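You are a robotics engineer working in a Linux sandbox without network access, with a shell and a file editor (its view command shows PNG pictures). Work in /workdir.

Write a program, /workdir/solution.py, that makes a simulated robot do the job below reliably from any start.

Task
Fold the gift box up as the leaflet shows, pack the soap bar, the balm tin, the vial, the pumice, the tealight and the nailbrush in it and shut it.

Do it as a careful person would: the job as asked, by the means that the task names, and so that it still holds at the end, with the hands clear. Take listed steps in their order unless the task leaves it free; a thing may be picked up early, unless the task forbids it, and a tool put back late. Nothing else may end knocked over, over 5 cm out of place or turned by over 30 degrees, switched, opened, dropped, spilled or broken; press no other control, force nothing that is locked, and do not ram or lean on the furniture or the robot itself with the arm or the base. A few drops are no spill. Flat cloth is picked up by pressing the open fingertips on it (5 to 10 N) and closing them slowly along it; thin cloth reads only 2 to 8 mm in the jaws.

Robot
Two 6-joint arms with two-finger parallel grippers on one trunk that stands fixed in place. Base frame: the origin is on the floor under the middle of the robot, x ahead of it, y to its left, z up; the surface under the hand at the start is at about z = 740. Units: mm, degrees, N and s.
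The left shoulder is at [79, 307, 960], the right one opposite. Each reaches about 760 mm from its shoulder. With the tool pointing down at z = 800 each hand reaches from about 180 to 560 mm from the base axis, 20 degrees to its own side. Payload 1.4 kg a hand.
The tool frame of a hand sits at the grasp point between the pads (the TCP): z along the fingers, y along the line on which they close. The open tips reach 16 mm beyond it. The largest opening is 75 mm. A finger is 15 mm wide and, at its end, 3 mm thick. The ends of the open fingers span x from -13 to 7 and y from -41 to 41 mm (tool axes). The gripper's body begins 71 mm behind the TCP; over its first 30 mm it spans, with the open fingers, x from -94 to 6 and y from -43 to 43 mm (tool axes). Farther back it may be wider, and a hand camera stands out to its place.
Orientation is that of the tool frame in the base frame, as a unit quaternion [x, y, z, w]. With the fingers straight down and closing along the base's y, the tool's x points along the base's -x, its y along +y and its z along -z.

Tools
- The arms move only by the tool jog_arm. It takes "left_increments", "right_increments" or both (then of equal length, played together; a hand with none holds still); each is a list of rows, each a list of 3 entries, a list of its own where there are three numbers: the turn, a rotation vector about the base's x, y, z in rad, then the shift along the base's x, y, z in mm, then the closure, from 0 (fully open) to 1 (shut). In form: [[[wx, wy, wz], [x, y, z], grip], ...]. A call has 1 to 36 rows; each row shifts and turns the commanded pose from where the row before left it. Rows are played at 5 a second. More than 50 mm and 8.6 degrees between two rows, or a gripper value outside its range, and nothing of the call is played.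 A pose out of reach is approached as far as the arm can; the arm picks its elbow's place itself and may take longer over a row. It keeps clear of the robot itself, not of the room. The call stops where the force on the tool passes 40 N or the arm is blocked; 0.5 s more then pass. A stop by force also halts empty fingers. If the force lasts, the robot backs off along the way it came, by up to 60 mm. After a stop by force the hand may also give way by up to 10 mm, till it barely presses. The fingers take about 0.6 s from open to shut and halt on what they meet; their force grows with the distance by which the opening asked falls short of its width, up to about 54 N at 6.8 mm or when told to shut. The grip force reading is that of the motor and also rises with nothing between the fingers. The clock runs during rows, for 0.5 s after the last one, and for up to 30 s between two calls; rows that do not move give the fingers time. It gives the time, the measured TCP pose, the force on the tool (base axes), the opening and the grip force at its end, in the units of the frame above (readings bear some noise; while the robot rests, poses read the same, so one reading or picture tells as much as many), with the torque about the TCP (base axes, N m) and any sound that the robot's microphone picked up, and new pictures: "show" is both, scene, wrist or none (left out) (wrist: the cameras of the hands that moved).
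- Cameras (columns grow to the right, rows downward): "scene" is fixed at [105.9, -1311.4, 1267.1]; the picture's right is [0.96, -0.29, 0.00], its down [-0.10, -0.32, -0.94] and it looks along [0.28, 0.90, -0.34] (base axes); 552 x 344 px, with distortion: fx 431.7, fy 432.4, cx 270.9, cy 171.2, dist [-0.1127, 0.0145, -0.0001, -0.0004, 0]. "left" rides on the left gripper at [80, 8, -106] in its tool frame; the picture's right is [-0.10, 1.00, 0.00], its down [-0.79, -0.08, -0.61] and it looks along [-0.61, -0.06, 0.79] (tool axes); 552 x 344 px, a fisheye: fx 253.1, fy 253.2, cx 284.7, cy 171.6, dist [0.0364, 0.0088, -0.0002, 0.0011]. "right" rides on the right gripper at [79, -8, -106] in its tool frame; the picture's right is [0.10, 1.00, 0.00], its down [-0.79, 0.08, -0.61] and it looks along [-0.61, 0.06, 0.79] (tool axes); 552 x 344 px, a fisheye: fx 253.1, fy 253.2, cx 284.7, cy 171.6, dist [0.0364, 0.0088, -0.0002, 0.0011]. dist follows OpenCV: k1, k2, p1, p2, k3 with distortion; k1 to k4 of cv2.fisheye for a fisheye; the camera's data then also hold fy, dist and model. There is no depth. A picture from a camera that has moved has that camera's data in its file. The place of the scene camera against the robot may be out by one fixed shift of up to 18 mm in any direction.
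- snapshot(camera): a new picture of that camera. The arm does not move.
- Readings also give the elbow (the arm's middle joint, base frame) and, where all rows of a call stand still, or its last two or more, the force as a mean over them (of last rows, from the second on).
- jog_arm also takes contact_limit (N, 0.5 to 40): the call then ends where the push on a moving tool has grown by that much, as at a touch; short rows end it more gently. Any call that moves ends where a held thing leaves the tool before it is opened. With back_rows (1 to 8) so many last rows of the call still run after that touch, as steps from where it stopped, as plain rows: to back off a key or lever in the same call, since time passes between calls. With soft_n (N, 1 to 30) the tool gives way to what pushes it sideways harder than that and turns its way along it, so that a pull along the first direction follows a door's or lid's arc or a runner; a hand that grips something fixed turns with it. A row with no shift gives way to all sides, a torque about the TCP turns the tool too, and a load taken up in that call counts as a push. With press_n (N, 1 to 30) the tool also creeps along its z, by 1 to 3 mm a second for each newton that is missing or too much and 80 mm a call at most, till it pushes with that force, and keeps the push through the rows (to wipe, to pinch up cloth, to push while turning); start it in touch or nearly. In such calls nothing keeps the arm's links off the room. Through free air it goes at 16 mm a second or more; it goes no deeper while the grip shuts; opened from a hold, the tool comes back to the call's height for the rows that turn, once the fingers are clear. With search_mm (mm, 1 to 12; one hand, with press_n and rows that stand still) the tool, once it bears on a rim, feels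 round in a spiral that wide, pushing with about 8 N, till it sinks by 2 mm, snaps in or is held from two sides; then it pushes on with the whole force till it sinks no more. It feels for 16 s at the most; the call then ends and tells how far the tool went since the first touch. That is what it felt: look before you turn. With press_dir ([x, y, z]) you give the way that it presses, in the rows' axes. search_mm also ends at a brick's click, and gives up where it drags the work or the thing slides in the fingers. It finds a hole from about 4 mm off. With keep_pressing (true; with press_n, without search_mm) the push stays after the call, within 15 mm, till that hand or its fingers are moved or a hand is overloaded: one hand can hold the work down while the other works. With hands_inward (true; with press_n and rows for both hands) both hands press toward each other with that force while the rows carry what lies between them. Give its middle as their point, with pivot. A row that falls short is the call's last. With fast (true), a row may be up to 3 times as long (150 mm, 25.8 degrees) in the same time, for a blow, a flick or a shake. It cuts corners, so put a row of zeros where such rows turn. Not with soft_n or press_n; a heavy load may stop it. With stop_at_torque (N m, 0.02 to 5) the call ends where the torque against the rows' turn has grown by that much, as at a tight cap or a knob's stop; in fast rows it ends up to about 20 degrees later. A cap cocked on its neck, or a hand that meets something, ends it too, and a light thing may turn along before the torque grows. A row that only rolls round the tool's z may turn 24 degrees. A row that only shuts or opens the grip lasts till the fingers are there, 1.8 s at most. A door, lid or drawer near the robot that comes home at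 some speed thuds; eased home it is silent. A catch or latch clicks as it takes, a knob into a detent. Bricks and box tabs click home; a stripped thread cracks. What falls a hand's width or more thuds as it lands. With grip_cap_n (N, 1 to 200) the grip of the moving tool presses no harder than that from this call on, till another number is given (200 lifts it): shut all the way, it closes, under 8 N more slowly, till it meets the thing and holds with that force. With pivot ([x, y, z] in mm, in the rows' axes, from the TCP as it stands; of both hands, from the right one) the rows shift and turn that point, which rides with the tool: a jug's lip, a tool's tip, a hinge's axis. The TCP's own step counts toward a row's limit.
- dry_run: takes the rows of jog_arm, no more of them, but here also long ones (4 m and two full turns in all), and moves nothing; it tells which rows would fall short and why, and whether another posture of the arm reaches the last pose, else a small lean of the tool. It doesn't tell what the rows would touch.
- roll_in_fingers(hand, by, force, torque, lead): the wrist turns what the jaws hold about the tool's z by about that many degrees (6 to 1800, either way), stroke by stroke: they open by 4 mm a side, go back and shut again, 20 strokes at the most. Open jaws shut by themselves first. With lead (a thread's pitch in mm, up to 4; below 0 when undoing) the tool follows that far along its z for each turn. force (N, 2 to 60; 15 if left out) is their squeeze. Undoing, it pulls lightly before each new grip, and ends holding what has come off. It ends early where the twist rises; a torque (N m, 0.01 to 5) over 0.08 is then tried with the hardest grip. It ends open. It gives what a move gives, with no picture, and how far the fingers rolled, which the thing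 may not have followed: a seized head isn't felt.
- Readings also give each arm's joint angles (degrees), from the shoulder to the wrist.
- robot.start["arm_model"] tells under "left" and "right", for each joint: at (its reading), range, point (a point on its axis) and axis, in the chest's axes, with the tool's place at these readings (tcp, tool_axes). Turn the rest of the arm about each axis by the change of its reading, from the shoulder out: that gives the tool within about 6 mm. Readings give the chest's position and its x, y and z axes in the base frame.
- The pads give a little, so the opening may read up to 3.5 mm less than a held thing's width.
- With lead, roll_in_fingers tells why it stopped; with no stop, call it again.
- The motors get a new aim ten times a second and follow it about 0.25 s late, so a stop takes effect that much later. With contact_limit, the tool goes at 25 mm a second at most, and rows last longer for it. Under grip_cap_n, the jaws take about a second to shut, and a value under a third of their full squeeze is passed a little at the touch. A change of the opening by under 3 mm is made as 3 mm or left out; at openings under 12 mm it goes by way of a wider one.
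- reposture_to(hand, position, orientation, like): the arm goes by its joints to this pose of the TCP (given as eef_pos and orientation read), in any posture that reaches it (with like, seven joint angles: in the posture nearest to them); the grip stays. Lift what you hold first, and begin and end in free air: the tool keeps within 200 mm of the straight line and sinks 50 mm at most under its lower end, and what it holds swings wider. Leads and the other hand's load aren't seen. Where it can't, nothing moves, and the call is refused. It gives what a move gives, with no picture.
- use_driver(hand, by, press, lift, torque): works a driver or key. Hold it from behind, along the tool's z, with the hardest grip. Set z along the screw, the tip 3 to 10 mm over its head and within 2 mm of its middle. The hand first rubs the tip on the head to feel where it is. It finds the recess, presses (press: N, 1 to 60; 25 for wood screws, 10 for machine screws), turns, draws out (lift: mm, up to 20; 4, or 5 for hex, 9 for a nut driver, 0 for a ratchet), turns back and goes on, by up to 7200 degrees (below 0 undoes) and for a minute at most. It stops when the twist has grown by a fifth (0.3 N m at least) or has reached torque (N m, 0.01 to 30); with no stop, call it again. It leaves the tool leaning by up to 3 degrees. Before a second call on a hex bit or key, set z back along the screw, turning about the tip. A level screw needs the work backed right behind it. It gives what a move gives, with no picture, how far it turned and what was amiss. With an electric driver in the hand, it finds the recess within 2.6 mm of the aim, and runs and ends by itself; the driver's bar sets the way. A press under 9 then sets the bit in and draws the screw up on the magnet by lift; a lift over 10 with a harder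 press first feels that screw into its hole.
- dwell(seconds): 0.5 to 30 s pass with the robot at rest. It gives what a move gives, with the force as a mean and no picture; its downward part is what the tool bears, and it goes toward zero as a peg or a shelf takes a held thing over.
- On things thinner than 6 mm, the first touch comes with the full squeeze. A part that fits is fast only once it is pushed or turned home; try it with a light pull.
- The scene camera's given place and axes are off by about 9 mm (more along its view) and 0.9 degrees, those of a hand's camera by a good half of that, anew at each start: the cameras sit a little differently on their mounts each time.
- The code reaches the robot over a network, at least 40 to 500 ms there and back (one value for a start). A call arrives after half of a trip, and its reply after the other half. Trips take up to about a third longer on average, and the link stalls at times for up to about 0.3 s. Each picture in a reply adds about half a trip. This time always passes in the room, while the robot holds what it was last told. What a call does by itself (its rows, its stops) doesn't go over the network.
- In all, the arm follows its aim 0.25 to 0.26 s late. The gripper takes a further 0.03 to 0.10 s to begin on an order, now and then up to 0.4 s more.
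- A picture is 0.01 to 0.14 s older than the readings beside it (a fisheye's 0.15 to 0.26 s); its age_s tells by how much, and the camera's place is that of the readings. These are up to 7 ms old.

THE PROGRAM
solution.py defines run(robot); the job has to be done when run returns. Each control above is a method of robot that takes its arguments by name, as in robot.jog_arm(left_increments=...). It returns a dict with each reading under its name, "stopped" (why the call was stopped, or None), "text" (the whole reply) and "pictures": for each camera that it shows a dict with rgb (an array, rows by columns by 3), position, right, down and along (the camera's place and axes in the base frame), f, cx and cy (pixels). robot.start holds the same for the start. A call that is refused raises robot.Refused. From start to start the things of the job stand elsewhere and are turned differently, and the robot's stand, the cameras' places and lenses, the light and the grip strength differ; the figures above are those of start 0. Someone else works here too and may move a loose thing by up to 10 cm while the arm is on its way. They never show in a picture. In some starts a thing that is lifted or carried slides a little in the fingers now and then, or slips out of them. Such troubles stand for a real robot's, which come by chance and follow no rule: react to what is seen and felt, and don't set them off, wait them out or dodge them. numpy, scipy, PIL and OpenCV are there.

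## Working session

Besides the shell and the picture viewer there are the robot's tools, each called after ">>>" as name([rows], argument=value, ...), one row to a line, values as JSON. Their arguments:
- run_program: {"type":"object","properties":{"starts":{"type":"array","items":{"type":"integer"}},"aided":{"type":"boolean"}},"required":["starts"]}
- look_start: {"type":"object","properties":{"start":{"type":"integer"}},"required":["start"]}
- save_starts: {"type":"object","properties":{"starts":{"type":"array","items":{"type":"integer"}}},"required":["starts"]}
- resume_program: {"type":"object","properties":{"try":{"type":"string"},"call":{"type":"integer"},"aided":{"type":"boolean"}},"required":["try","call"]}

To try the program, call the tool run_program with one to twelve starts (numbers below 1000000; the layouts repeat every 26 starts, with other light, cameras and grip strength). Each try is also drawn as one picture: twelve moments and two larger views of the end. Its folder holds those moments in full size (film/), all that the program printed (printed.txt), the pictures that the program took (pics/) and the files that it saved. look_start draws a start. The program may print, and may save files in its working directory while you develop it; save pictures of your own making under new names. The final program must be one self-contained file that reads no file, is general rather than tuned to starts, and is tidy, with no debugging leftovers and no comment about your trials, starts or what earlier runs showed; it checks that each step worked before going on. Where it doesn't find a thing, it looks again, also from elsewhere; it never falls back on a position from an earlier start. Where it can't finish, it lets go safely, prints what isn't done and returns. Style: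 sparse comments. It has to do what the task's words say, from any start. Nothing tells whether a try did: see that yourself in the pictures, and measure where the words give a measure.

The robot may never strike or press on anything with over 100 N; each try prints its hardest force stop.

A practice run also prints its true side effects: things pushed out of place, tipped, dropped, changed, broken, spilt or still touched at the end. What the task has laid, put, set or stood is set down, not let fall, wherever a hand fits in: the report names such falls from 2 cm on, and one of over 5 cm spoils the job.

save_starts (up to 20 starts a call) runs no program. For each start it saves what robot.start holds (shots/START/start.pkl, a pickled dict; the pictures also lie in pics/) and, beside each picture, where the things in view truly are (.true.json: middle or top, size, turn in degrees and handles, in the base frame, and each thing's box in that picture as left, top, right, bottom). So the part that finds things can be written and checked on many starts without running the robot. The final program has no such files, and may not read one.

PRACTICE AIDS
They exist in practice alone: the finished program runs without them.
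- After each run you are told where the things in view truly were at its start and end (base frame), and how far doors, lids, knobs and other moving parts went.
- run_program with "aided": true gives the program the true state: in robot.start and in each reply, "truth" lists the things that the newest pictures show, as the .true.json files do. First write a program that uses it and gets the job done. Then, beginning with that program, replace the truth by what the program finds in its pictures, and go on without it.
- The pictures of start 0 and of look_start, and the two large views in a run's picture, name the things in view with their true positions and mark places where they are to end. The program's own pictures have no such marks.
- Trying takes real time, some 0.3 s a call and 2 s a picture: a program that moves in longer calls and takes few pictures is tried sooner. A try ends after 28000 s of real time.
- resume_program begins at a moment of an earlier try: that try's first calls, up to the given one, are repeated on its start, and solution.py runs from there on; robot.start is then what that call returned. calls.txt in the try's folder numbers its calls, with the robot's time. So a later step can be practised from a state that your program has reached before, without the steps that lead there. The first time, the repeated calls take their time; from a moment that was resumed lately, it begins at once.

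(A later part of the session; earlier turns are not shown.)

```bash
cd /workdir; cat src/g_fold.py
```

```text
# ---------------------------------------------------------------- folding

UP = vec(0, 0, 1)
TAG = {1: "L", -1: "R"}
SHUT = 1.0


def grasp(name, u, v, way, flip):
    """A grip on a panel by its faces: the fingertips at the flat place (u, v), pointing along the heading way."""
    z, y = vec(cos(way), sin(way), 0), vec(0, 0, flip)
    return name, vec(u, v, CARD / 2), np.array([np.cross(y, z), y, z]).T


def upright_grasp(name, s, u, w, lean, facing=1):
    """A grip from above on a side or an ear, w over the table, leaning toward +u, the slanted edge facing +u or -u."""
    return grasp(name + TAG[s], u, s * (104.9 + w), -s * (90 + lean), -s * facing)


def gripping(hold, shape, back=0.0, grip=None):
    name, at, R = hold
    Q, t = fold_frames(shape)[name]
    return Aim(Q @ (at - back * R[:, 2]) + t, Q @ R, TIP, grip, shape=shape)


def carried(aim, Q, about, shift=(0, 0, 0)):
    return aim._replace(at=Q @ (aim.at - about) + about + shift, R=Q @ aim.R)


def springs_to(held):
    """Where a crease comes to rest after it was held at an angle."""
    return max(0.0, 0.62 * held - 5.5)


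class Folder(Mover):
    def arm_at(self, s):
        return self.left if s > 0 else self.right

    def shape(self, **angles):
        return {**self.angles, **angles}

    def pry(self, arm, R, pad, hinge, out, r, squeeze, lift, first, top):
        """Raise a flat panel's edge by friction with a pad, then get under it and swing it up to the angle top."""
        def edge(a, under, n, f):
            return Aim(hinge + r * (out * cos(a) + UP * sin(a)) - UP * under, R, pad,
                       push=-out * (n * cos(a) + f * sin(a)) + UP * (f * cos(a) - n * sin(a)))

        def on_table(gap, n=0):
            return Aim(hinge + out * (r + gap), R, pad, push=-out * n - 3 * UP)

        def with_holder(aims, step):
            drag = [self.pressing._replace(push=self.pressing.push + 0.3 * out * max(0, -out @ aim.push)) for aim in aims]
            self.together({arm: aims, self.holder: drag}, step, rest=1)

        self.move(arm, [Aim(hinge + out * (r + 6) + UP * 10, R, pad)], 16)
        self.move(arm, [on_table(6), on_table(0)], 4)
        with_holder([on_table(0, squeeze)], 4)
        self.tell("squeezed", arm, pad)
        self.move(arm, [edge(a, 0, squeeze, lift * min(1, 2.7 * a / first)) for a in np.linspace(0, first, 9)[1:]], 4, rest=2)
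        self.tell("pried", arm, pad)
        with_holder([Aim(hinge + out * (r + 8) + UP * 0.45 * r, R, pad)], 6)
        self.move(arm, [Aim(hinge + out * (r + 6) + UP, R, pad)], 6)
        self.tell("under", arm, pad)
        self.move(arm, [edge(a, 14, squeeze / 2 * (1 - a / 70), 0.75 * lift) for a in np.linspace(np.degrees(np.arcsin(18 / r)), top, 7)], 7)
        self.tell("up", arm, pad)

    def fold_side(self, s):
        arm, name, out = self.arm_at(s), "side" + TAG[s], vec(0, s, 0)
        hinge = vec(0, s * 106.4, 0.5)

        def pose(lean):
            R = tool(0, lean, s * 12)
            return R, low_corner(R, s * 25)

        def push(a, f, lean):
            normal = UP * cos(a) - out * sin(a)
            return Aim(hinge + UP + 38 * (out * cos(a) + UP * sin(a)) - 1.5 * normal, *pose(lean), closure(50), f * normal, self.shape(**{name: a}))

        def outline(lean):
            start = Aim(hinge + out * 55.4 + UP * 62, *pose(lean), closure(50))
            return [start, start._replace(at=hinge + out * 49.4, push=-16 * out), push(90, 3, lean), push(165, 9, lean)]

        lean, = self.prepare(arm, by_cost((range(-45, 16, 5), -3, 1)), outline, [(0, -s * 28), (0, -s * 45)], 20)
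        self.pry(arm, *pose(lean), hinge, out, 49.4, 16, 6, 38, 70)
        self.move(arm, [push(a, a / 18, lean) for a in range(75, 166, 15)], 10)
        self.wait(6)
        self.tell("over", arm)
        self.move(arm, [push(a, f, lean) for a, f in ((145, 2), (120, 0), (95, 0), (75, 0))] + [outline(lean)[0]._replace(at=hinge + out * 15 + UP * 68)], 16)
        self.angles[name] = 93.0

    def astride(self, hold, shape, width, back=0.0):
        """The grip for a shape, opened and shifted so that the panel as it stands is midway between the fingers."""
        (name, at, R), aim = hold, gripping(hold, shape, back, closure(width))
        Q, t = fold_frames(self.angles)[name]
        across = [(Q @ (at + R @ (x, 0, -h)) + t - aim.at) @ aim.R[:, 1] for x, h in ((7, 0), (-8, 0), (7, 24), (-32, 24))]
        return aim._replace(at=aim.at + aim.R[:, 1] * (max(across) + min(across)) / 2)

    def take_hold(self, holds, shape, width=60, back=42):
        """Grip panels {arm: grasp}, which brings them to the shape."""
        for arm, hold in holds.items():
            self.travel(arm, self.astride(hold, shape, width, back), alone=bool(self.other(arm).exit), rest=0)
        self.together({arm: [self.astride(hold, shape, width)] for arm, hold in holds.items()}, 10, rest=1)
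        self.together({arm: [self.astride(hold, shape, 24), gripping(hold, shape, grip=closure(14)), gripping(hold, shape, grip=SHUT)]
                       for arm, hold in holds.items()}, 5, rest=2)
        for arm, hold in holds.items():
            arm.hold = gripping(hold, shape)
            arm.exit = [self.astride(hold, shape, 45), self.astride(hold, shape, 45, back)]

    def hold_sides(self, arms, u=0, lean=-10):
        self.take_hold({arm: upright_grasp("side", arm.side, u, 18, lean) for arm in arms}, self.shape(sideL=88, sideR=88))
        self.angles.update({"side" + TAG[arm.side]: 89.0 for arm in arms})

    def place(self, box):
        """With both sides in the hands, slide the box to a new place."""
        Q, shift = rz(box[2] - self.box[2]), self.to_box(vec(*box[:2], TABLE))[0]
        self.together({arm: [carried(arm.hold, Q, np.zeros(3), shift)] for arm in self.arms.values()}, 6, rest=2)
        self.box = np.array(box, float)
        self.settle(self.left, self.right)

    def tilt(self, e, top):
        """With both sides in the hands, rock the tray over its front (e = -1) or back crease, so the table bends that wall."""
        def at(arm, a, f):
            return carried(arm.hold, ry(e * a), vec(e * 76.6, 0, CARD / 2))._replace(push=-f * UP)

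        self.together({arm: [at(arm, a, 1.5) for a in np.linspace(0, top, 7)[1:]] for arm in self.arms.values()}, 5)
        self.wait(5)
        self.tell("tilted", self.right)
        self.together({arm: [at(arm, a, 0) for a in np.linspace(top, 0, 7)[1:]] for arm in self.arms.values()}, 6, rest=2)
        self.angles["front" if e < 0 else "back"] = springs_to(top)

    def fold_ear(self, s, e, most, end):
        """Turn an ear in by strokes of the wrist, far enough that it springs back to the angle end."""
        arm, name = self.arm_at(s), ("fear" if e < 0 else "bear")
        others = self.balls(self.other(arm))

        def shape(a):
            return self.shape(**{name + TAG[s]: a, "side" + TAG[s]: 88})

        def hold(facing, lean):
            return upright_grasp(name, s, e * (73.2 + (32 if facing == e else 46)), 32, e * lean, facing)

        def stroke(facing, lean):
            """The first and last angle in reach."""
            g, start = hold(facing, lean), self.angles[name + TAG[s]]
            fits = lambda a, back=0: self.rate(arm, [gripping(g, shape(a), back, SHUT)], others)[0] > 4
            first = next((a for a in start + np.arange(0, 26, 5) if fits(a) and fits(a, 32)), None)
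            last = first
            while last is not None and last < most and fits(min(most, last + 5)):
                last = min(most, last + 5)
            return (-1 if first is None else last - 0.1 * abs(lean) - 0.1 * (first - start)), first, last, facing, lean

        for _ in range(3):
            score, first, last, *option = max(stroke(facing, lean) for facing in (e, -e) for lean in (0, -12, 12))
            self.note(arm, (score, (first or 0, last or 0, *option), None))
            if score < self.angles[name + TAG[s]] + 20:
                break
            g = hold(*option)
            self.take_hold({arm: g}, shape(first), 50 if first > 70 else 65, 32)
            self.tell("ear", arm)
            self.move(arm, [gripping(g, shape(a)) for a in np.linspace(first, last, 2 + int((last - first) / 12))[1:]], 6)
            self.wait(5 if last > most - 8 else 2)
            self.tell("held", arm)
            rest = max(first, min(end, springs_to(last) + 6))
            self.move(arm, [gripping(g, shape(a)) for a in np.linspace(last, rest, 6)[1:]], 6)
            self.angles[name + TAG[s]] = min(end, springs_to(last))
            arm.exit = [self.astride(g, shape(rest), 32, back) for back in (0, 32)]
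            self.leave(arm)
            self.tell("off")
            if last > most - 8:
                return
        raise Trouble("an ear is out of reach")

    def roll_front(self, arm):
        """Push the front wall up, then roll the inner wall over the ears between the fingers."""
        def axes(lean_u, lean_v):
            R = tool(-90 * arm.side, lean_u, arm.side * lean_v)
            return R, np.sign(R[0, 1])

        def raising(a, f, v, lean_u, lean_v, gap=0):
            (R, inward), shape = axes(lean_u * max(0, 1 - a / 90), lean_v), self.shape(front=a)
            at = on_panel(shape, "inner", -180.5, v, 0.5) - (gap, 0, 0)
            return Aim(at, R, vec(-0.5, inward * 5.3, 3), SHUT, f * vec(cos(15), 0, sin(15)), shape)

        def rolling(a, f, v, lean_u, lean_v):
            top = np.clip(a - 12, a / 2, 90)
            (R, inward), shape = axes(0, lean_v), self.shape(front=90, top=top, inner=a - top)
            Q, t = fold_frames(shape)["inner"]
            at = Q @ vec(-168, v, 0) + t - (np.interp(a, (80, 100), (3, 0)), 0, 0)
            width = max(0, at[0] + 78.1 + np.interp(a, (90, 130), (4, 0)))
            push = f * vec(max(0, Q[0, 2]), 0, Q[2, 2])
            return Aim(at, R, low_corner(R, inward * (width / 2 + 1e-3)), closure(width), push, shape)

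        start = self.angles["front"]

        def outline(*option):
            outside = raising(start, 0, *option, gap=10)
            return [outside._replace(at=outside.at + 25 * UP), outside, raising(60, 3, *option),
                    rolling(10, 5, *option), rolling(90, 7, *option), rolling(170, 7, *option)]

        options = by_cost(((-59, -20, 0, 20, 59), 20 * arm.side, 0.2), ((-10, 0, 10), -10, 1), ((0, 12), 0, 1))
        option = self.prepare(arm, options, outline, [(20, -arm.side * 45), (45, -arm.side * 60)], 18)
        self.move(arm, outline(*option)[1:2] + [raising(start, 0, *option)], 8)
        self.move(arm, [raising(a, 3.5 - a / 60, *option) for a in np.linspace(start + 5, 90, 7)], 7, rest=2)
        self.tell("front up", arm)
        self.move(arm, [rolling(a, 4.5, *option) for a in range(15, 106, 15)], 5)
        down = rolling(105, 0, *option)
        down = down._replace(point=down.point * (1, 0, 1), at=vec(-56, option[0], 0), grip=closure(45))
        self.insist(arm, [down._replace(at=down.at + w * UP, push=-f * UP) for w, f in ((30, 7), (18, 8), (8, 8), (8, 2))], 5, rest=1)
        self.tell(f"rolled w{arm.width:.1f}", arm)
        end = down._replace(at=vec(-73.3, option[0], 7))
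        for width in (32, 20):
            self.insist(arm, [end._replace(at=end.at + (width / 2 - 5, 0, 0), grip=closure(width), push=-2 * UP)], 3, rest=2)
            self.tell(f"closing w{arm.width:.1f}", arm)
        self.insist(arm, [end._replace(grip=SHUT)], 3, rest=3)
        self.tell(f"pinched w{arm.width:.1f}", arm)
        self.wait(2)
        arm.exit = [end._replace(grip=closure(36)), end._replace(at=end.at + 60 * UP, grip=None)]
        self.leave(arm)
        self.angles.update(front=90, top=90, inner=90, sideL=90, sideR=90, fearL=90, fearR=90)
        self.tell("off")

    def hold_wall(self, arm, avoid, shapes, force=5):
        """Grip the front wall or the hand's own side, clear of the other arm's sweep, and bear down on it."""
        def hold(wall, along, lean):
            if wall:
                return upright_grasp("side", arm.side, along, 20, -lean)
            name, at, R = grasp("front", -76.6 - 20, -arm.side * along, -arm.side * lean, arm.side)
            return name, at + (0, 0, 3.3), R

        def aims(*option):
            g = hold(*option)
            fingers = self.balls(arm, arm.solve(*self.tool_pose(gripping(g, self.angles)))[0], closure(45))[:FINGERS]
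            held = ("floor", g[0]) if option[0] else ("floor", "front", "top", "inner", "fearL", "fearR")
            clear = min(self.gap_to_box(fingers, shape, held) for shape in shapes) > 6
            return [gripping(g, self.angles, 44 / cos(option[2]), closure(45)), gripping(g, self.angles, 0, SHUT)] if clear else []

        options = by_cost(((0, 1), 1, 5), ((-75, -60, -45, -30, -15), -45, 0.3), ((0, 15, 30, 45), 15, 0.6))
        best = max(((min(room, 14), -k, o) for k, o in enumerate(options)
                    for room in [self.rate(arm, aims(*o), avoid, shapes, 2)[0]]), key=lambda b: b[:2])
        self.note(arm, (best[0], best[2], None))
        if best[0] < 2:
            raise Trouble(f"the {arm.name} hand has no room to hold the box")
        self.take_hold({arm: hold(*best[2])}, self.angles, 45, 44 / cos(best[2][2]))
        self.move(arm, [arm.hold._replace(push=-force * UP)])
        arm.exit.insert(0, arm.hold)

    def raise_lid(self, arm):
        """Slip the fingers under a wing from the side and swing the back wall and the lid up."""
        s, name = arm.side, "wing" + TAG[arm.side]

        def push(a, f, yaw, lean_u, lean_v, out=0):
            lid = np.interp(a, (0, 98, 135), (0, 8, 45))
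            shape, R = self.shape(back=a - lid, lid=lid), tool(s * yaw, lean_u, s * lean_v)
            Q, t = fold_frames(shape)[name]
            at = Q @ vec(205, s * 126, 0) + t
            X = (at + FINGER_SKIN @ R.T - t) @ Q
            at = at - Q[:, 2] * X[outside(name, X[:, :2]) < 0, 2].max() + (0, s * out, 0)
            return Aim(at, R, TIP, SHUT, f * (Q[:, 2] - vec(0, s * max(0, cos(a)), 0)), shape)

        start = self.angles["back"] + self.angles["lid"]

        def outline(*pose):
            under = push(start - 5, 0, *pose, out=28)
            return [under._replace(at=under.at + (0, s * 12, 50), shape=None), under._replace(shape=None),
                    *[push(a, 1.5, *pose) for a in (start, 60, 90, 126)]]

        pose = self.choose(arm, by_cost((range(-60, 41, 20), 0, 0.3), ((-15, 0, 15), 0, 1), ((35, 45, 55), 45, 1)), outline)
        aims = outline(*pose)
        self.note(arm, (self.rate(arm, aims)[0], pose, None))
        self.leave(arm)
        self.travel(arm, aims[0])
        self.hold_wall(self.other(arm), self.rate(arm, aims)[1], [aim.shape for aim in aims[2:]])
        self.move(arm, [aims[1], push(start - 5, 0, *pose)], 10)
        self.move(arm, [push(a, 2.5, *pose) for a in np.linspace(start + 10, 126, 10)], 9)
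        self.wait(10)
        self.tell("lid", arm)
        self.move(arm, [push(a, 0, *pose) for a in (110, 90, 70, 50)] + [push(50, 0, *pose, out=45)], 14)
        self.angles.update(back=44, lid=12)
        self.tell("off")

    def hooking(self, hold, depth, shape):
        """Come down astride a panel of the leaning lid, draw it up to the shape with the rear finger, and grip it."""
        end, aims = gripping(hold, shape, grip=SHUT), []
        for t in np.linspace(0, 1, 5):
            now = gripping(hold, {n: a + t * (shape[n] - a) for n, a in self.angles.items()})
            width, at = 56 - 32 * t, now.at + depth * (end.R - now.R)[:, 2]
            aims.append(now._replace(at=at, R=end.R, point=TIP + (0, np.sign(end.R[0, 1]) * width / 2, 0), grip=closure(width)))
        behind = aims[0]._replace(at=aims[0].at + (14, 0, 0))
        return [behind._replace(at=behind.at + (depth + 22) * UP), behind, *aims[1:], end._replace(grip=closure(14)), end]

    def turn_lid_panel(self, arm, options, make):
        """Grip a wing or the flap and carry it through shapes, while the other hand holds the tray."""
        def outline(*option):
            hold, depth, shapes = make(*option)
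            return self.hooking(hold, depth, shapes[0]) + [gripping(hold, shape, grip=SHUT) for shape in shapes[1:]]

        option = self.choose(arm, options, outline, enough=9)
        (hold, depth, shapes), aims = make(*option), outline(*option)
        self.note(arm, (self.rate(arm, aims)[0], option, None))
        self.leave(self.other(arm))
        self.travel(arm, aims[0])
        self.hold_wall(self.other(arm), self.rate(arm, aims)[1], [shapes[0], shapes[-1]])
        self.move(arm, aims[1:2], 10, rest=1)
        self.move(arm, aims[2:8], 8, rest=2)
        self.tell("caught", arm)
        self.move(arm, aims[8:], 6)
        self.wait(5)
        self.tell("held", arm)
        name = hold[0]
        self.angles[name] = springs_to(shapes[-1][name])
        loose = {**shapes[-1], name: self.angles[name] + 4}
        self.move(arm, [gripping(hold, {**loose, name: a}) for a in np.linspace(shapes[-1][name], loose[name], 5)[1:]], 6)
        self.move(arm, [gripping(hold, loose, grip=closure(24))], rest=2)
        end = gripping(hold, self.angles)._replace(R=gripping(hold, loose).R)
        arm.exit = [end._replace(grip=closure(34)), end._replace(at=end.at - 45 * end.R[:, 2])]
        self.leave(arm)
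        self.tell("off")

    def fold_wing(self, s):
        name = "wing" + TAG[s]

        def make(tilt, lid):
            shapes = [self.shape(**{name: a}, back=80, lid=lid) for a in np.linspace(0, 146, 9)]
            return grasp(name, 234, s * 130, 180 + s * tilt, -s), 18, shapes

        self.turn_lid_panel(self.arm_at(s), by_cost(((32, 40, 48), 40, 1), ((10, 20, 30), 15, 0.5)), make)

    def bend_flap(self, arm):
        def make(top, v, tilt, flip, first, last):
            path = np.linspace((min(85, first - 18), max(18, first - 85), 0), (last - 8, 8, top), 9)
            shapes = [self.shape(back=back, lid=lid, flap=flap) for back, lid, flap in path]
            return grasp("flap", 284, arm.side * v, 180 + arm.side * tilt, flip), 26, shapes

        self.turn_lid_panel(arm, by_cost(((115, 125, 135), 135, 3), ((0, 35), 35, 0.1), ((-15, 0, 15), 0, 0.3), ((-1, 1), 0, 0),
                                         ((95, 105, 115), 105, 0.4), ((38, 48, 58), 52, 0.6)), make)

    def pinch_flap(self, arm):
        """Press the bent flap down with one fingertip till it lies between the fingers, and pinch it against the lid."""
        start = vec(*(self.angles[n] for n in ("back", "lid", "flap")))

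        def axes(v, flip, lid):
            return gripping(grasp("lid", 250, v, 180, flip), self.shape(back=84, lid=lid)).R

        def pressing(angles, f, width, v, flip, lid, gap=0):
            R, shape = axes(v, flip, lid), self.shape(back=angles[0], lid=angles[1], flap=angles[2])
            Q = fold_frames(shape)["lid"][0]
            at, front = on_panel(shape, "flap", 299, v, -gap), -np.sign(R[0, 1])
            return Aim(at, R, vec(-0.5, front * (width / 2 + 1.5), 16), closure(width), Q @ vec(-f, 0, min(f, 1.2)), shape)

        def pinching(depth, f, width, flap, v, flip, lid):
            R, shape = axes(v, flip, lid), self.shape(back=84, lid=lid, flap=flap)
            return Aim(on_panel(shape, "lid", 269.5 - depth, v, width / 2), R, TIP, closure(width), f * R[:, 2], shape)

        def outline(*option):
            upright = vec(84, option[2], start[2] + 10)
            return [pressing(start, 0, 40, *option, gap=30), pressing(start, 0, 40, *option),
                    *[pressing(a, 5, 40, *option) for a in np.linspace(start, upright, 5)],
                    pressing((84, option[2], 95), 8, 38, *option), pinching(14, 9, 33, 115, *option), pinching(30, 9, 31, 130, *option),
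                    pinching(44, 2, 31, 130, *option), pinching(44, 0, 11, 168, *option)]

        option = self.choose(arm, by_cost((arm.side * vec(0, 35), 0, 0.1), ((-1, 1), 0, 0), ((8, 16, 24, 32), 12, 1)), outline)
        aims = outline(*option)
        self.note(arm, (self.rate(arm, aims)[0], option, None))
        self.leave(self.other(arm))
        self.travel(arm, aims[0])
        self.hold_wall(self.other(arm), self.rate(arm, aims)[1], [aims[-1].shape])
        for k, aim in enumerate(aims[1:]):
            self.insist(arm, [aim], 5, rest=1)
            self.tell(f"flap {k}", arm, aim.point)
        self.wait(6)
        self.angles["flap"] = 98
        self.insist(arm, [pinching(30, 0, 56, 98, *option)], 5, rest=2)
        end = aims[-1]._replace(at=on_panel(self.angles, "lid", 269.5, option[0]) + (-15, 0, -20), grip=closure(70), shape=None)
        arm.exit = [end, end._replace(at=end.at + 75 * UP)]
        self.leave(arm)
        self.tell("off")

    def back_up(self, arm, avoid, shapes):
        """Plant the fingertips on the table before the front wall, so that the box cannot slide."""
        def aims(v, yaw, lean_u, lean_v):
            R = tool(arm.side * yaw, lean_u, arm.side * lean_v)
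            skin, tip = FINGER_SKIN @ R.T, low_corner(R)
            skin = skin - R @ (tip - TIP)
            at = vec(-79 - skin[skin[:, 2] < 54, 0].max(), arm.side * v, 0)
            return [Aim(at + (-8, 0, 65), R, tip, SHUT), Aim(at + (-8, 0, 6), R, tip), Aim(at + 3 * UP, R, tip), Aim(at, R, tip, push=-10 * UP)]

        options = by_cost(((15, 35, 55), 15, 0.5), ((-110, -90, -70), -90, 0.3), ((-20, -10, 0), -10, 0.5), ((15, 30, 45), 30, 0.5))
        option = self.choose(arm, options, aims, avoid=avoid, shapes=shapes)
        down = aims(*option)
        self.note(arm, (self.rate(arm, down, avoid, shapes)[0], option, None))
        self.travel(arm, down[0], alone=True)
        self.move(arm, down[1:], 7, rest=1)
        arm.exit = down[2::-1]

    def shut_lid(self, arm):
        """Draw the lid over with the fingers laid across its ridge, and press it home."""
        start = self.angles["back"] + self.angles["lid"]

        def push(a, f, pitch, gap=0):
            back = np.interp(a, (start, 105, 135, 180), (self.angles["back"], 72, 85, 90))
            shape, lean = self.shape(back=back, lid=a - back), np.interp(a, (90 + pitch, 170), (pitch, 12))
            Q, t = fold_frames(shape)["lid"]
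            over, R = 20 * (a > 90 + pitch), tool(0, -lean)
            along = np.interp(a, (start, start + 18, 100, 130), (1.5, 3.5, 3, 0))
            return Aim(Q @ vec(270.5 - over, 0, 0) + t + gap * UP, R, vec(7, 0, over - 4), SHUT, f * Q[:, 2] - along * Q[:, 0] * (gap == 0), shape)

        def outline(pitch):
            return [push(start, 0, pitch, 45), *[push(a, 2, pitch) for a in (start, 70, 95, 120, 150)], push(180, 15, pitch)]

        pitch, = self.choose(arm, by_cost(((35, 40, 45, 50), 42, 1)), outline)
        aims = outline(pitch)
        self.note(arm, (self.rate(arm, aims)[0], [pitch], None))
        self.travel(arm, aims[0])
        self.back_up(self.other(arm), self.rate(arm, aims)[1], [aim.shape for aim in aims])
        self.move(arm, [push(start, 0, pitch, 8)], 9)
        self.move(arm, [push(start, 0, pitch)], 4, rest=1)
        self.tell("on", arm, aims[1].point)
        for a in (70, 90, 110, 125):
            self.move(arm, [push(b, np.interp(b - start, (0, 25), (0, 1.5)), pitch) for b in (a - 10, a)], 7, rest=1)
            self.tell(f"{a}", arm, aims[1].point)
        for a, f in ((135, 2), (143, 2), (150, 2), (158, 2), (164, 2), (170, 3), (175, 4), (180, 5), (180, 10), (180, 15)):
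            self.move(arm, [push(a, f, pitch)], 5, rest=1)
            self.tell(f"{a} {f}", arm, push(a, f, pitch).point)
        self.wait(5)
        self.angles.update(back=90, lid=90)
        for h in (0, 10, 60):
            self.move(arm, [push(180, 0, pitch, h)], 5, rest=3)
            self.tell(f"off {h}", arm)

    def tell(self, *a):
        pass
```

```bash
cd /workdir; cat src/f_moves.py
```

```text
# ---------------------------------------------------------------- keeping clear


def make_hand():
    """Balls that cover a hand: place in the tool frame, radius, and the finger that carries each (or 0)."""
    balls = []
    for s in (1, -1):
        for h, t in ((2, 3.2), (14, 5.5), (28, 8.3), (42, 13.5), (56, 19), (68, 24)):
            balls += [(7 - t / 2, s * t / 2, 16 - h, t / 2, s), (-h / 2, s * t / 3, 16 - h, 1 + t / 3, s),
                      (-5 - h, s * t / 4, 16 - h, 1 + t / 3, s)]
    balls += [(x, y, -86, 19, 0) for x in (-79, -44, -9) for y in (-28, 0, 28)]
    balls += [(-79, y, -60, 16, 0) for y in (-10, 10)]
    balls += [(x, y, -115, 16, 0) for x in (-66, -22) for y in (-47, 47)]
    return np.array(balls + [(-44, 0, -125, 36, 0), (-44, 0, -166, 46, 0), (72, 0, -128, 26, 0), (30, 0, -135, 22, 0)], float)


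HAND = make_hand()
FINGERS = int(np.count_nonzero(HAND[:, 4]))
LINK_RADII = vec(42, 38, 38, 38, 38, 42)
# Something to stay above: middle, heading, half sizes and top.
Block = namedtuple("Block", "at turn half top")
TRUNK = Block(vec(-145, 0), 0, vec(300, 420), 850)


def tool(yaw, lean_u=0.0, lean_v=0.0):
    """Tool axes: the fingers' slanted edge faces yaw, and the hand leans toward +u and +v by so many degrees."""
    return spin(vec(-lean_v, lean_u, 0)) @ rz(yaw) @ DOWN


def closure(width):
    return 1 - width / 75


def low_corner(R, y=0.0):
    """The lowest point of a fingertip's end."""
    return vec(-0.5 - 7 * np.clip(R[2, 0] / 0.1, -1, 1), y, 16)


def make_skin():
    """Points on the four long edges of the shut fingers, from the middle of their tip."""
    h = np.arange(0, 71, 2.0)
    thick = np.interp(h, (0, 30, 40, 71), (3, 8.3, 12.8, 25.6))
    return np.concatenate([np.c_[x, s * thick, -h] for s in (1, -1) for x in (7.5 + 0 * h, -7.5 - h)])


FINGER_SKIN = make_skin()


def by_cost(*ranges):
    """All combinations of (values, best, cost per unit), the cheapest first."""
    grid = np.array(np.meshgrid(*[r[0] for r in ranges], indexing="ij"), float).reshape(len(ranges), -1).T
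    cost = sum(((grid[:, k] - best) * weight) ** 2 for k, (_, best, weight) in enumerate(ranges))
    return grid[np.argsort(cost, kind="stable")]


def gap_between(a, b):
    """Between two arms' balls; the robot itself keeps 10 mm free, going by its readings."""
    reach = a[:, None, 3] + b[None, :, 3]
    return min((cdist(a[:, :3], b[:, :3]) - reach).min() - 4, (cdist(a[:, 4:], b[:, 4:]) - reach).min() - 12)


def paces(a, b):
    """The distance between two sets of joint angles, in steps of about a centimetre."""
    return np.abs((b - a) / (1.5, 1.5, 2, 3, 4, 6)).max(-1)


def grow_path(arm, goal, clear):
    """Grow two random trees of joint angles toward each other."""
    random, trees = np.random.default_rng(0), [[[arm.goal]], [[goal]]]

    def extend(tree, q):
        branch = tree[int(np.argmin(paces(np.array([b[-1] for b in tree]), q)))]
        q = branch[-1] + (q - branch[-1]) * min(1, 5 / (paces(branch[-1], q) + 1e-9))
        if arm.room(q) > 0 and clear(branch[-1], q):
            tree.append(branch + [q])
            return True

    for k in range(900):
        near, far = trees[k % 2], trees[1 - k % 2]
        if extend(near, near[random.integers(len(near))][-1] + random.normal(size=6) * (12, 12, 16, 24, 24, 36)):
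            while extend(far, near[-1][-1]):
                if paces(far[-1][-1], near[-1][-1]) < 1e-3:
                    rough, path = trees[0][-1] + trees[1][-1][-2::-1], [arm.goal]
                    while len(rough) > 1:
                        rough = rough[next(n for n in range(len(rough) - 1, 0, -1) if n == 1 or clear(rough[0], rough[n])):]
                        path.append(rough[0])
                    return path


class Mover(Cell):
    """Chooses poses that are in reach and clear, and travels between them."""

    def __init__(self, robot):
        super().__init__(robot)
        self.blocks = {"trunk": TRUNK}
        self.holder = None

    def balls(self, arm, q=None, grip=None):
        """Balls over hand and forearm: true place, radius, and place as the readings have it."""
        local = HAND[:, :3] + np.outer(HAND[:, 4], (0, 37.5 * (1 - (arm.grip if grip is None else grip)), 0))
        share, q = np.linspace(0, 1, len(LINK_RADII))[:, None], arm.goal if q is None else q
        true, read = [np.r_[p + local @ R.T, at[3] + share * (at[2] - at[3])] for p, R, at, _ in (arm.true_chain(q), arm.chain(q))]
        return np.c_[true, np.r_[HAND[:, 3], LINK_RADII], read]

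    def gap_to_box(self, balls, angles, skip=()):
        P, gap = (balls[:, :3] - vec(*self.box[:2], TABLE)) @ rz(self.box[2]), np.inf
        for name, (R, t) in fold_frames(angles).items():
            if name not in skip:
                X = (P - t) @ R
                gap = min(gap, (np.hypot(np.maximum(outside(name, X[:, :2]), 0), X[:, 2] - CARD / 2) - balls[:, 3]).min())
        return gap - CARD / 2

    def gap_to_trunk(self, balls):
        return self.gap_to_room(balls[:, [4, 5, 6, 3]], [TRUNK], -np.inf) - 11

    def gap_to_room(self, balls, blocks=None, floor=TABLE):
        gap = (balls[:, 2] - balls[:, 3]).min() - floor
        for block in blocks or self.blocks.values():
            X = np.abs((balls[:, :2] - block.at) @ rz(block.turn)[:2, :2]) - block.half
            X = np.c_[X, balls[:, 2] - block.top]
            gap = min(gap, (np.linalg.norm(np.maximum(X, 0), axis=1) + np.minimum(X.max(1), 0) - balls[:, 3]).min())
        return gap

    def rate(self, arm, aims, avoid=None, shapes=None, least=-np.inf):
        """The least room along aims (mm, or like amounts), and the balls that the arm sweeps."""
        q, grip, room, swept = None, arm.grip, np.inf if aims else -np.inf, []
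        for aim in aims:
            q, free = arm.solve(*self.tool_pose(aim), q)
            room = min(room, 2.5 * free)
            if room < least:
                break
            grip = grip if aim.grip is None else aim.grip
            balls = self.balls(arm, q, grip)
            lead = arm.strain(q, aim.point, rz(self.box[2]) @ aim.push)
            swept += [balls[9:]] + ([self.balls(arm, q + lead, grip)[FINGERS:]] if aim.push.any() else [])
            room = min(room, 2.5 * arm.room(q + lead), self.gap_to_room(balls[FINGERS:]), 2 + self.gap_to_trunk(balls),
                       self.gap_to_room(balls[:FINGERS][HAND[:FINGERS, 2] < -20]),
                       *[self.gap_to_box(balls[FINGERS:], shape) for shape in ([aim.shape or self.angles] + (shapes or []))])
            if avoid is not None:
                room = min(room, *[gap_between(b, avoid) for b in swept[-2:]])
            if room < least:
                break
        return room, np.concatenate(swept or [np.zeros((0, 7))])

    def fitting(self, arm, options, make, enough=14, **limits):
        """(room, option, swept balls): first those with room enough, in their order, then the tight ones."""
        tight = []
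        for option in options:
            room, swept = self.rate(arm, make(*option), least=2, **limits)
            if room >= enough:
                yield room, option, swept
            elif room >= 2:
                tight.append((room, option, swept))
        yield from sorted(tight, key=lambda t: -t[0])

    def choose(self, arm, options, make, **limits):
        for _, option, _ in self.fitting(arm, options, make, **limits):
            return option
        raise Trouble(f"the {arm.name} hand has no room for its next move")

    def way(self, arm, goal, grip):
        """Joint angles to pass through on a clear way to the goal, or None."""
        others, known = self.balls(self.other(arm)), {}

        def gap(q):
            balls = self.balls(arm, q, grip)
            return vec(self.gap_to_room(balls), self.gap_to_box(balls, self.angles), gap_between(balls, others), self.gap_to_trunk(balls))

        ends = [(q, np.maximum(gap(q) - (3, 3, 1, 2), (-30, -30, -2, -3))) for q in (arm.goal, goal)]

        def free(q):
            need = np.min([least + max(0, paces(q, end) - 4) * vec(1, 1, 0.5, 0.3) for end, least in ends] + [(14, 14, 14, 5)], axis=0)
            return (gap(q) > need).all()

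        def clear(a, b):
            key = a.tobytes() + b.tobytes()
            if key not in known:
                count = int(paces(a, b)) + 1
                known[key] = all(free(a + (b - a) * k / count) for k in sorted(range(1, count + 1), key=lambda k: k * 7 % count))
            return known[key]

        def asides(q):
            shifts = [vec(arm.side * out, -up, -fold, 0, 0, 0) for out in (0, 20, 45) for up, fold in ((0, 0), (8, 0), (18, 0), (30, -10))]
            return [np.clip(q + d, arm.low + 2, arm.high - 2) for d in shifts]

        paths = sorted(([arm.goal, a, b, goal] for a in asides(arm.goal) for b in asides(goal)),
                       key=lambda path: sum(map(paces, path, path[1:])))
        path = next((p for p in paths if clear(p[0], p[1]) and clear(p[2], p[3]) and clear(p[1], p[2])), None)
        path = path or grow_path(arm, goal, clear)
        return path and path[1:]

    def park_pose(self, arm):
        return vec(arm.side * 12, 0, 90, 75, 90, 0)

    def travel(self, arm, goal, grip=None, alone=False, **options):
        """Go through free air to joint angles or an aim, sending the other arm aside if need be."""
        self.leave(arm)
        if isinstance(goal, Aim):
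            goal, grip = self.joints(arm, goal), goal.grip
        grip, other = arm.grip if grip is None else grip, self.other(arm)
        if not alone and not other.exit and gap_between(self.balls(arm, goal, grip), self.balls(other)) < 20:
            self.park(other)
        path = self.way(arm, goal, min(grip, arm.grip))
        if path is None and not alone:
            self.park(other)
            path = self.way(arm, goal, min(grip, arm.grip))
        if path is None:
            raise Trouble(f"the {arm.name} hand finds no clear way")
        track, q0 = [], arm.goal
        for q in path:
            poses = [arm.chain(q0 + t * (q - q0))[:2] for t in np.linspace(0, 1, 7)]
            size = max(max(np.linalg.norm(b[0] - a[0]) / 40, np.linalg.norm(spin_of(b[1] @ a[1].T)) / 7.5)
                       for a, b in zip(poses, poses[1:]))
            count = int(np.ceil(6 * size - 1e-6))
            track += [(q0 + (q - q0) * k / count, grip, np.zeros(6)) for k in range(1, count + 1)]
            q0 = q
        return self.run({arm: track or [(goal, grip, np.zeros(6))]}, **{"rest": 1, **options})

    def park(self, arm):
        self.travel(arm, self.park_pose(arm), alone=True)

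    def run(self, tracks, **options):
        """Play tracks that must not be stopped."""
        reply = self.play(tracks, **options)
        if reply["stopped"]:
            raise Trouble("a move was stopped: " + str(reply["stopped"]))
        for key in reply:
            if "out of reach" in key:
                raise Trouble(f"{key}: {reply[key]}")
        return reply

    def move(self, arm, aims, step=12.0, **options):
        return self.together({arm: aims}, step, **options)

    def together(self, plans, step=12.0, **options):
        return self.run(self.sweep(plans, step), **options)

    def insist(self, arm, aims, step, **options):
        """Move through aims although card slides between the pads."""
        for aim in aims:
            for _ in range(3):
                stopped = self.play(self.sweep({arm: [aim]}, step), **options)["stopped"]
                if not stopped:
                    break
                if "held thing" not in stopped:
                    raise Trouble("a move was stopped: " + stopped)

    def leave(self, *arms):
        """Let go of the box."""
        plans = {arm: arm.exit for arm in arms if arm.exit}
        for arm in plans:
            arm.exit, self.holder = [], None if arm is self.holder else self.holder
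        if len({len(aims) for aims in plans.values()}) > 1:
            groups = [{arm: aims} for arm, aims in plans.items()]
        else:
            groups = [plans] if plans else []
        for group in groups:
            self.together({arm: aims[:-1] for arm, aims in group.items()}, rest=2)
            self.together({arm: aims[-1:] for arm, aims in group.items()}, 14)

    def wait(self, seconds):
        return self.take(self.robot.dwell(seconds=seconds))

    def view_aim(self, arm, target, far, yaw, pitch):
        """An aim from which the hand's camera has a point of the box frame in the clear part of its picture."""
        out = heading(self.to_world(target)[0] - arm.points[0]) - self.box[2]
        R = rz(out) @ ry(-pitch) @ rz(yaw) @ DOWN
        return Aim(target - far * R @ arm.mount[1] @ unit(vec(0, -0.3, 1)), R, arm.mount[0], 0.0)

    def photograph(self, arm, aim=None):
        if aim is not None:
            self.travel(arm, aim, rest=2)
        return Picture(self.robot.snapshot(camera=arm.name)["pictures"][arm.name])

    def look(self, arm, target, loose, far=330, mm=10, deg=4):
        """Find the box's place and its loose creases (name: spread), from another side if need be."""
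        views = by_cost(((-70, -35, 0, 35, 70), -35 * arm.side, 0.4), ((-15, 0, 15, 30), 0, 1), ((far - 50, far, far + 50), far, 0.3))
        before, tried = (self.box, self.angles, self.cover.copy()), []

        def aims(yaw, pitch, far):
            aim = self.view_aim(arm, target, far, yaw, pitch)
            fingers = self.balls(arm, arm.solve(*self.tool_pose(aim))[0], 0.0)[:FINGERS]
            return [aim] if all(abs(yaw - y) > 40 for y in tried) and self.gap_to_box(fingers, self.angles) > 40 else []

        for _ in range(3):
            view = self.choose(arm, views, aims, enough=25, avoid=self.balls(self.other(arm)) if self.other(arm).exit else None)
            pic = self.photograph(arm, aims(*view)[0])
            tried.append(view[0])
            self.glimpse_box(arm, pic, loose, mm, deg)
            fit = self.see_box(arm, pic, {name: 4 for name in loose})
            self.saw(arm, pic, loose)
            if fit:
                return fit
            self.box, self.angles, self.cover = before[0], before[1], before[2].copy()
        raise Trouble("the box does not look as it should")

    def saw(self, *a):
        pass

    def hold_aims(self, arm, force, u, v, yaw, lean_u, lean_v):
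        R = tool(arm.side * yaw, lean_u, arm.side * lean_v)
        at, tip = vec(u, v, CARD), low_corner(R)
        return [Aim(at + (0, 0, 62), R, tip, 1.0), Aim(at + (0, 0, 9), R, tip), Aim(at, R, tip, push=vec(0, 0, -3)),
                Aim(at, R, tip, push=vec(0, 0, -force))]

    def prepare(self, arm, options, make, places, force):
        """Bring a hand to the start of its best option while the other presses the box's floor down at one of the places."""
        other, best = self.other(arm), (0, None, None)
        leans = by_cost((range(-80, 81, 20), -20, 0.4), (range(-45, 16, 15), -10, 1), (range(0, 41, 10), 20, 1),
                        (range(len(places)), 0, 15))
        holds = [(*places[int(k)], *o) for *o, k in leans[:200]]
        if self.holder is other and self.held[:2] in places:
            holds.insert(0, self.held)

        def pressing(*hold):
            down = self.hold_aims(other, force, *hold)
            p, R = self.tool_pose(down[-1])
            fingers = np.c_[p + HAND[:FINGERS, :3] @ R.T, HAND[:FINGERS, 3]]
            return down[::-3] if min(self.gap_to_box(fingers, shape, ("floor",)) for shape in shapes) > 6 else []

        for room, option, swept in islice(self.fitting(arm, options, make), 8):
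            shapes = [aim.shape for aim in make(*option) if aim.shape] + [self.angles]
            free, hold, _ = next(self.fitting(other, holds, pressing, 10, avoid=swept, shapes=shapes), (0, None, None))
            best = max(best, (min(room, free), option, hold), key=lambda b: b[0])
            if best[0] >= 10:
                break
        self.note(arm, best)
        room, option, hold = best
        if option is None:
            raise Trouble(f"the {arm.name} hand has no room for its next move")
        if self.holder is not other or hold is not self.held:
            self.leave(other)
        self.travel(arm, make(*option)[0])
        down = self.hold_aims(other, force, *hold)
        if self.holder is None:
            self.travel(other, down[0], alone=True)
            self.move(other, down[1:2], 16)
        self.move(other, down[3 if self.holder else 2:], 5, rest=1)
        self.holder, self.held, self.pressing = other, hold, down[-1]
        other.exit = [down[2], down[1], down[0]._replace(grip=None)]
        return option

    def note(self, arm, best):
        pass
```

```bash
cd /workdir; cat src/a_geom.py src/b_arm.py src/c_box.py
```

```text
from collections import namedtuple
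from functools import lru_cache
from itertools import islice

import cv2
import numpy as np
from scipy import ndimage
from scipy.spatial.distance import cdist
from scipy.spatial.transform import Rotation

# ---------------------------------------------------------------- geometry

TABLE = 740.0
DOWN = np.diag([-1.0, 1.0, -1.0])
HANDS = ("left", "right")


class Trouble(Exception):
    """A step that could not be done."""


def vec(*a):
    return np.array(a, float)


def unit(v):
    return v / (np.linalg.norm(v, axis=-1, keepdims=True) + 1e-12)


def skew(a):
    return np.array([[0, -a[2], a[1]], [a[2], 0, -a[0]], [-a[1], a[0], 0]])


def turn(axis, deg):
    k, t = skew(axis), np.radians(deg)
    return np.eye(3) + np.sin(t) * k + (1 - np.cos(t)) * k @ k


def spin(v):
    """Rotation matrix of a rotation vector in degrees."""
    n = np.linalg.norm(v)
    return turn(v / n, n) if n > 1e-9 else np.eye(3)


def spin_of(R):
    return np.degrees(Rotation.from_matrix(R).as_rotvec())


def rx(deg):
    return turn((1, 0, 0), deg)


def ry(deg):
    return turn((0, 1, 0), deg)


def rz(deg):
    return turn((0, 0, 1), deg)


def sin(deg):
    return np.sin(np.radians(deg))


def cos(deg):
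    return np.cos(np.radians(deg))


def heading(v):
    return np.degrees(np.arctan2(v[1], v[0]))


def wrap(deg, period=360):
    return (deg + period / 2) % period - period / 2


def slopes(f, x, step=1e-3):
    y = f(x)
    return np.array([(f(x + step * e) - y) / step for e in np.eye(len(x))]).T


def sample(img, uv):
    return ndimage.map_coordinates(img, [uv[..., 1], uv[..., 0]], order=1, mode="nearest")


class Picture:
    """One picture with its lens; points are given in the camera's axes."""

    def __init__(self, data):
        self.rgb = np.asarray(data["rgb"]).astype(np.float32)
        self.fisheye = data.get("model") == "fisheye"
        self.k = np.asarray(data.get("dist", np.zeros(5)), float)
        self.f = vec(data["f"], data.get("fy", data["f"]))
        self.c = vec(data["cx"], data["cy"])
        self.place = np.array(data["position"], float)
        self.axes = Rotation.from_matrix(np.array([data["right"], data["down"], data["along"]]).T).as_matrix()
        self.size = vec(*self.rgb.shape[1::-1])

    def stretch(self, t):
        k = self.k
        if self.fisheye:
            return 1 + t ** 2 * (k[0] + t ** 2 * (k[1] + t ** 2 * (k[2] + t ** 2 * k[3])))
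        return 1 + t ** 2 * (k[0] + t ** 2 * k[1])

    def pixels(self, X):
        r = np.hypot(X[..., 0], X[..., 1]) + 1e-9
        t = np.arctan2(r, X[..., 2]) if self.fisheye else np.minimum(r / np.maximum(X[..., 2], 1e-3), 1.5)
        return X[..., :2] * (t * self.stretch(t) / r)[..., None] * self.f + self.c

    def rays(self, uv):
        xy = (np.asarray(uv, float) - self.c) / self.f
        r = np.linalg.norm(xy, axis=-1, keepdims=True) + 1e-9
        t = r
        for _ in range(12):
            t = r / self.stretch(t)
        t = t if self.fisheye else np.arctan(t)
        return np.concatenate([xy / r * np.sin(t), np.cos(t)], axis=-1)

    def holds(self, uv, rim=4):
        inside = np.all((uv > rim) & (uv < self.size - 1 - rim), axis=-1)
        return inside & (np.linalg.norm(uv - self.c, axis=-1) < 285 - rim) if self.fisheye else inside


# ---------------------------------------------------------------- arms

WORK = vec(380, 0, TABLE)
# What differs between an arm's readings and its true pose: joint zeros, sag of the wrist,
# turn and shift of its foot, turn and shift of its camera.
ARM_SPREAD = np.r_[0.5, 1.2, 1.2, 3.5, 1.5, 3.0, 0.1, 0.2, [0.9] * 3, [9.0] * 3, [0.4] * 3, [6.0] * 3]
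BACKLASH = vec(0.1, 0, 0, 0, 0.07, 0.04)
FRICTION = vec(0.15, 0.3, 0.25, 0.25, 0.28, 0.2)
STIFFNESS = vec(80, 80, 80, 10, 10, 10)


class Arm:
    def __init__(self, name, start):
        model, chest = start["arm_model"][name], np.array(start["chest position"])
        self.name, self.side = name, 1 if name == "left" else -1
        self.used = [i for i, a in enumerate(model["axis"]) if np.linalg.norm(a) > 0.5]
        self.zero = np.array(model["at"])[self.used]
        self.low, self.high = np.array(model["range"])[self.used].T
        self.points = np.array(model["point"])[self.used] + chest
        self.axes = unit(np.array(model["axis"])[self.used])
        self.p0 = np.array(start[name + "_eef_pos"], float)
        self.R0 = Rotation.from_matrix(np.array(model["tool_axes"]).T).as_matrix()
        self.cross = [(skew(a), skew(a) @ skew(a)) for a in self.axes]
        along = unit(vec(-0.6093, -0.0596 * self.side, 0.7907))
        right = unit(np.cross(np.cross(along, vec(-0.0975 * self.side, 0.9952, 0)), along))
        self.mount = vec(79.7, 7.8 * self.side, -106.5), np.array([right, np.cross(along, right), along]).T
        self.errors = np.zeros(len(ARM_SPREAD))
        self.q, self.trend = self.zero.copy(), np.zeros(6)
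        self.goal, self.trim, self.bias = self.q.copy(), np.zeros(6), np.zeros(6)
        self.sent = self.chain(self.q)[:2]
        self.grip, self.width, self.exit = 0.0, 75.0, []

    def chain(self, q):
        """Tool pose, joint points and joint axes as the readings have them."""
        R, t, points, axes = np.eye(3), np.zeros(3), np.zeros((6, 3)), np.zeros((6, 3))
        angles = np.radians(q - self.zero)
        for j, (k, kk) in enumerate(self.cross):
            points[j], axes[j] = R @ self.points[j] + t, R @ self.axes[j]
            R = R @ (np.eye(3) + np.sin(angles[j]) * k + (1 - np.cos(angles[j])) * kk)
            t = points[j] - R @ self.points[j]
        return R @ self.p0 + t, R @ self.R0, points, axes

    def true_chain(self, q, errors=None):
        e = self.errors if errors is None else errors
        p, R, points, axes = self.chain(q)
        lever = p + R @ (-40, 0, -100) - points[3:5]
        load = 0.011 * (lever[:, 0] * axes[3:5, 1] - lever[:, 1] * axes[3:5, 0])
        q = q + e[:6]
        q[3:5] += (0.2 + e[6:8]) * load
        p, R, points, axes = self.chain(q)
        Q = spin(e[8:11])
        shift = WORK - Q @ WORK + e[11:14]
        return Q @ p + shift, Q @ R, points @ Q.T + shift, axes @ Q.T

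    def pose(self, errors=None):
        return self.true_chain(self.q - BACKLASH * self.trend, errors)[:2]

    def camera_on_tool(self, e):
        return self.mount[0] + e[3:], spin(e[:3]) @ self.mount[1]

    def camera(self, errors=None):
        e = self.errors if errors is None else errors
        (p, R), (mp, mR) = self.pose(e), self.camera_on_tool(e[14:])
        return p + R @ mp, R @ mR

    def room(self, q):
        return min((q - self.low).min(), (self.high - q).min(), q[2] - 24, 65 - abs(q[4] - 90))

    def solve(self, p, R, q=None, chain=None):
        """Joint angles for a true pose and their least distance from a limit (below 0: no reach)."""
        if q is None:
            out = heading(p - self.points[0])
            roll = wrap(heading(-R[:, 0]) - out)
            q = vec(out * self.axes[0][2], 30, 95, 35, 90, 0)
            q[5] = np.clip(roll * np.sign(self.chain(q)[3][5, 2]), -110, 110)
        for _ in range(30):
            pp, RR, points, axes = (chain or self.true_chain)(q)
            miss = np.r_[p - pp, 3.5 * spin_of(R @ RR.T)]
            if miss @ miss < 0.01:
                return q, self.room(q)
            J = np.vstack([np.radians(np.cross(axes, pp - points)).T, 3.5 * axes.T])
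            step = J.T @ np.linalg.solve(J @ J.T + 0.01 * np.eye(6), miss)
            q = q + step * min(1, 25 / np.abs(step).max())
        return q, -100.0

    def strain(self, q, point, push):
        """How far the joints' aims must lead for a point of the tool to push with that force."""
        p, R, points, axes = self.true_chain(q)
        return np.degrees(np.cross(axes, p + R @ point - points) @ push / 1000 / STIFFNESS)

    def pushing(self, point):
        """The force that the joints' lag tells at a point of the tool."""
        p, R, points, axes = self.true_chain(self.q)
        torque = np.radians(self.goal + self.bias + self.trim - FRICTION * self.trend - self.q) * STIFFNESS
        weight = 1 / (FRICTION * STIFFNESS)
        return np.linalg.lstsq(weight[:, None] * np.cross(axes, p + R @ point - points) / 1000, weight * torque, rcond=None)[0]

    def read(self, reply):
        q = np.array(reply[self.name + "_joint angles"], float)[self.used]
        p, _, points, axes = self.chain(q)
        J = np.radians(np.cross(axes, p - points)).T
        q = q + J.T @ np.linalg.solve(J @ J.T + 25 * np.eye(3), np.array(reply[self.name + "_eef_pos"]) - p)
        self.trend = np.clip(self.trend + (q - self.q) / 0.15, -1, 1)
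        self.q, self.width = q, reply[self.name + "_grip_width"]
        self.force = np.array(reply.get(self.name + "_mean force", reply[self.name + "_contact_force"]), float)


# ---------------------------------------------------------------- the box
# Box frame: origin on the table under the middle of the floor, u toward the lid, v to the left.

CARD = 3.0


def mirrored(half):
    return half + [(u, -v) for u, v in half[::-1]]


def make_panels():
    """name: (parent, point on the crease, axis that folds it up, outline when flat)."""
    panels = {
        "floor": (None, (0, 0), (1, 0), mirrored([(-76.6, 106.4), (76.6, 106.4)])),
        "front": ("floor", (-76.6, 0), (0, 1), mirrored([(-125.7, 108.3), (-76.6, 108.3)])),
        "top": ("front", (-125.7, 0), (0, 1), mirrored([(-132.4, 104), (-125.7, 104)])),
        "inner": ("top", (-132.4, 0), (0, 1), mirrored(
            [(-180.5, 41), (-183.4, 43), (-183.4, 74), (-180.5, 76), (-180.5, 101.2), (-132.4, 104)])),
        "back": ("floor", (76.6, 0), (0, -1), mirrored([(76.6, 106.4), (126, 106.4)])),
        "lid": ("back", (126, 0), (0, -1), mirrored([(126, 101.7), (269.5, 101.7)])),
        "flap": ("lid", (269.5, 0), (0, -1), mirrored([(269.5, 97.2), (310.7, 85)])),
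    }
    for s, tag in ((1, "L"), (-1, "R")):
        for name, parent, point, axis, outline in (
            ("side", "floor", (0, 106.4), (s, 0), [(-73.2, 106.4), (-73.2, 155.8), (73.2, 155.8), (73.2, 106.4)]),
            ("fear", "side" + tag, (-73.2, 0), (0, 1),
             [(-133.6, 109.7), (-133.6, 144), (-113.7, 153.9), (-73.2, 153.9), (-73.2, 109.7)]),
            ("bear", "side" + tag, (73.2, 0), (0, -1),
             [(73.2, 109.7), (73.2, 153.8), (111, 153.8), (131, 143.7), (131, 109.7)]),
            ("wing", "lid", (0, 101.7), (s, 0),
             [(133.5, 101.7), (134.3, 107.4), (140.4, 118.7), (152.1, 128.6), (165.7, 136.7), (179, 142.9),
              (247.8, 142.9), (263.6, 101.7)]),
        ):
            panels[name + tag] = (parent, (point[0], s * point[1]), axis, [(u, s * v) for u, v in outline][::s])
    return {n: (p, vec(*pt, CARD / 2), vec(*ax, 0), np.array(o, float)) for n, (p, pt, ax, o) in panels.items()}


PANELS = make_panels()
CREASES = list(PANELS)[1:]


def fold_frames(angles):
    """For each panel the (R, t) that takes its flat place to its folded one."""
    return frames_at(*(angles[name] for name in CREASES))


@lru_cache(maxsize=256)
def frames_at(*angles):
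    frames = {"floor": (np.eye(3), np.zeros(3))}
    for name, angle in zip(CREASES, angles):
        parent, point, axis, _ = PANELS[name]
        (R, t), Q = frames[parent], turn(axis, angle)
        frames[name] = R @ Q, t + R @ (point - Q @ point)
    return frames


def on_panel(angles, name, u, v, w=CARD / 2):
    R, t = fold_frames(angles)[name]
    return R @ vec(u, v, w) + t


def hull_lines(outline):
    hull = cv2.convexHull(outline.astype(np.float32))[:, 0].astype(float)
    along = unit(np.roll(hull, -1, 0) - hull)
    out = np.c_[along[:, 1], -along[:, 0]]
    return out, (hull * out).sum(1)


HULLS = {name: hull_lines(panel[3]) for name, panel in PANELS.items()}


def outside(name, uv):
    """How far flat points lie outside a panel's hull."""
    out, reach = HULLS[name]
    return (uv @ out.T - reach).max(-1)
```

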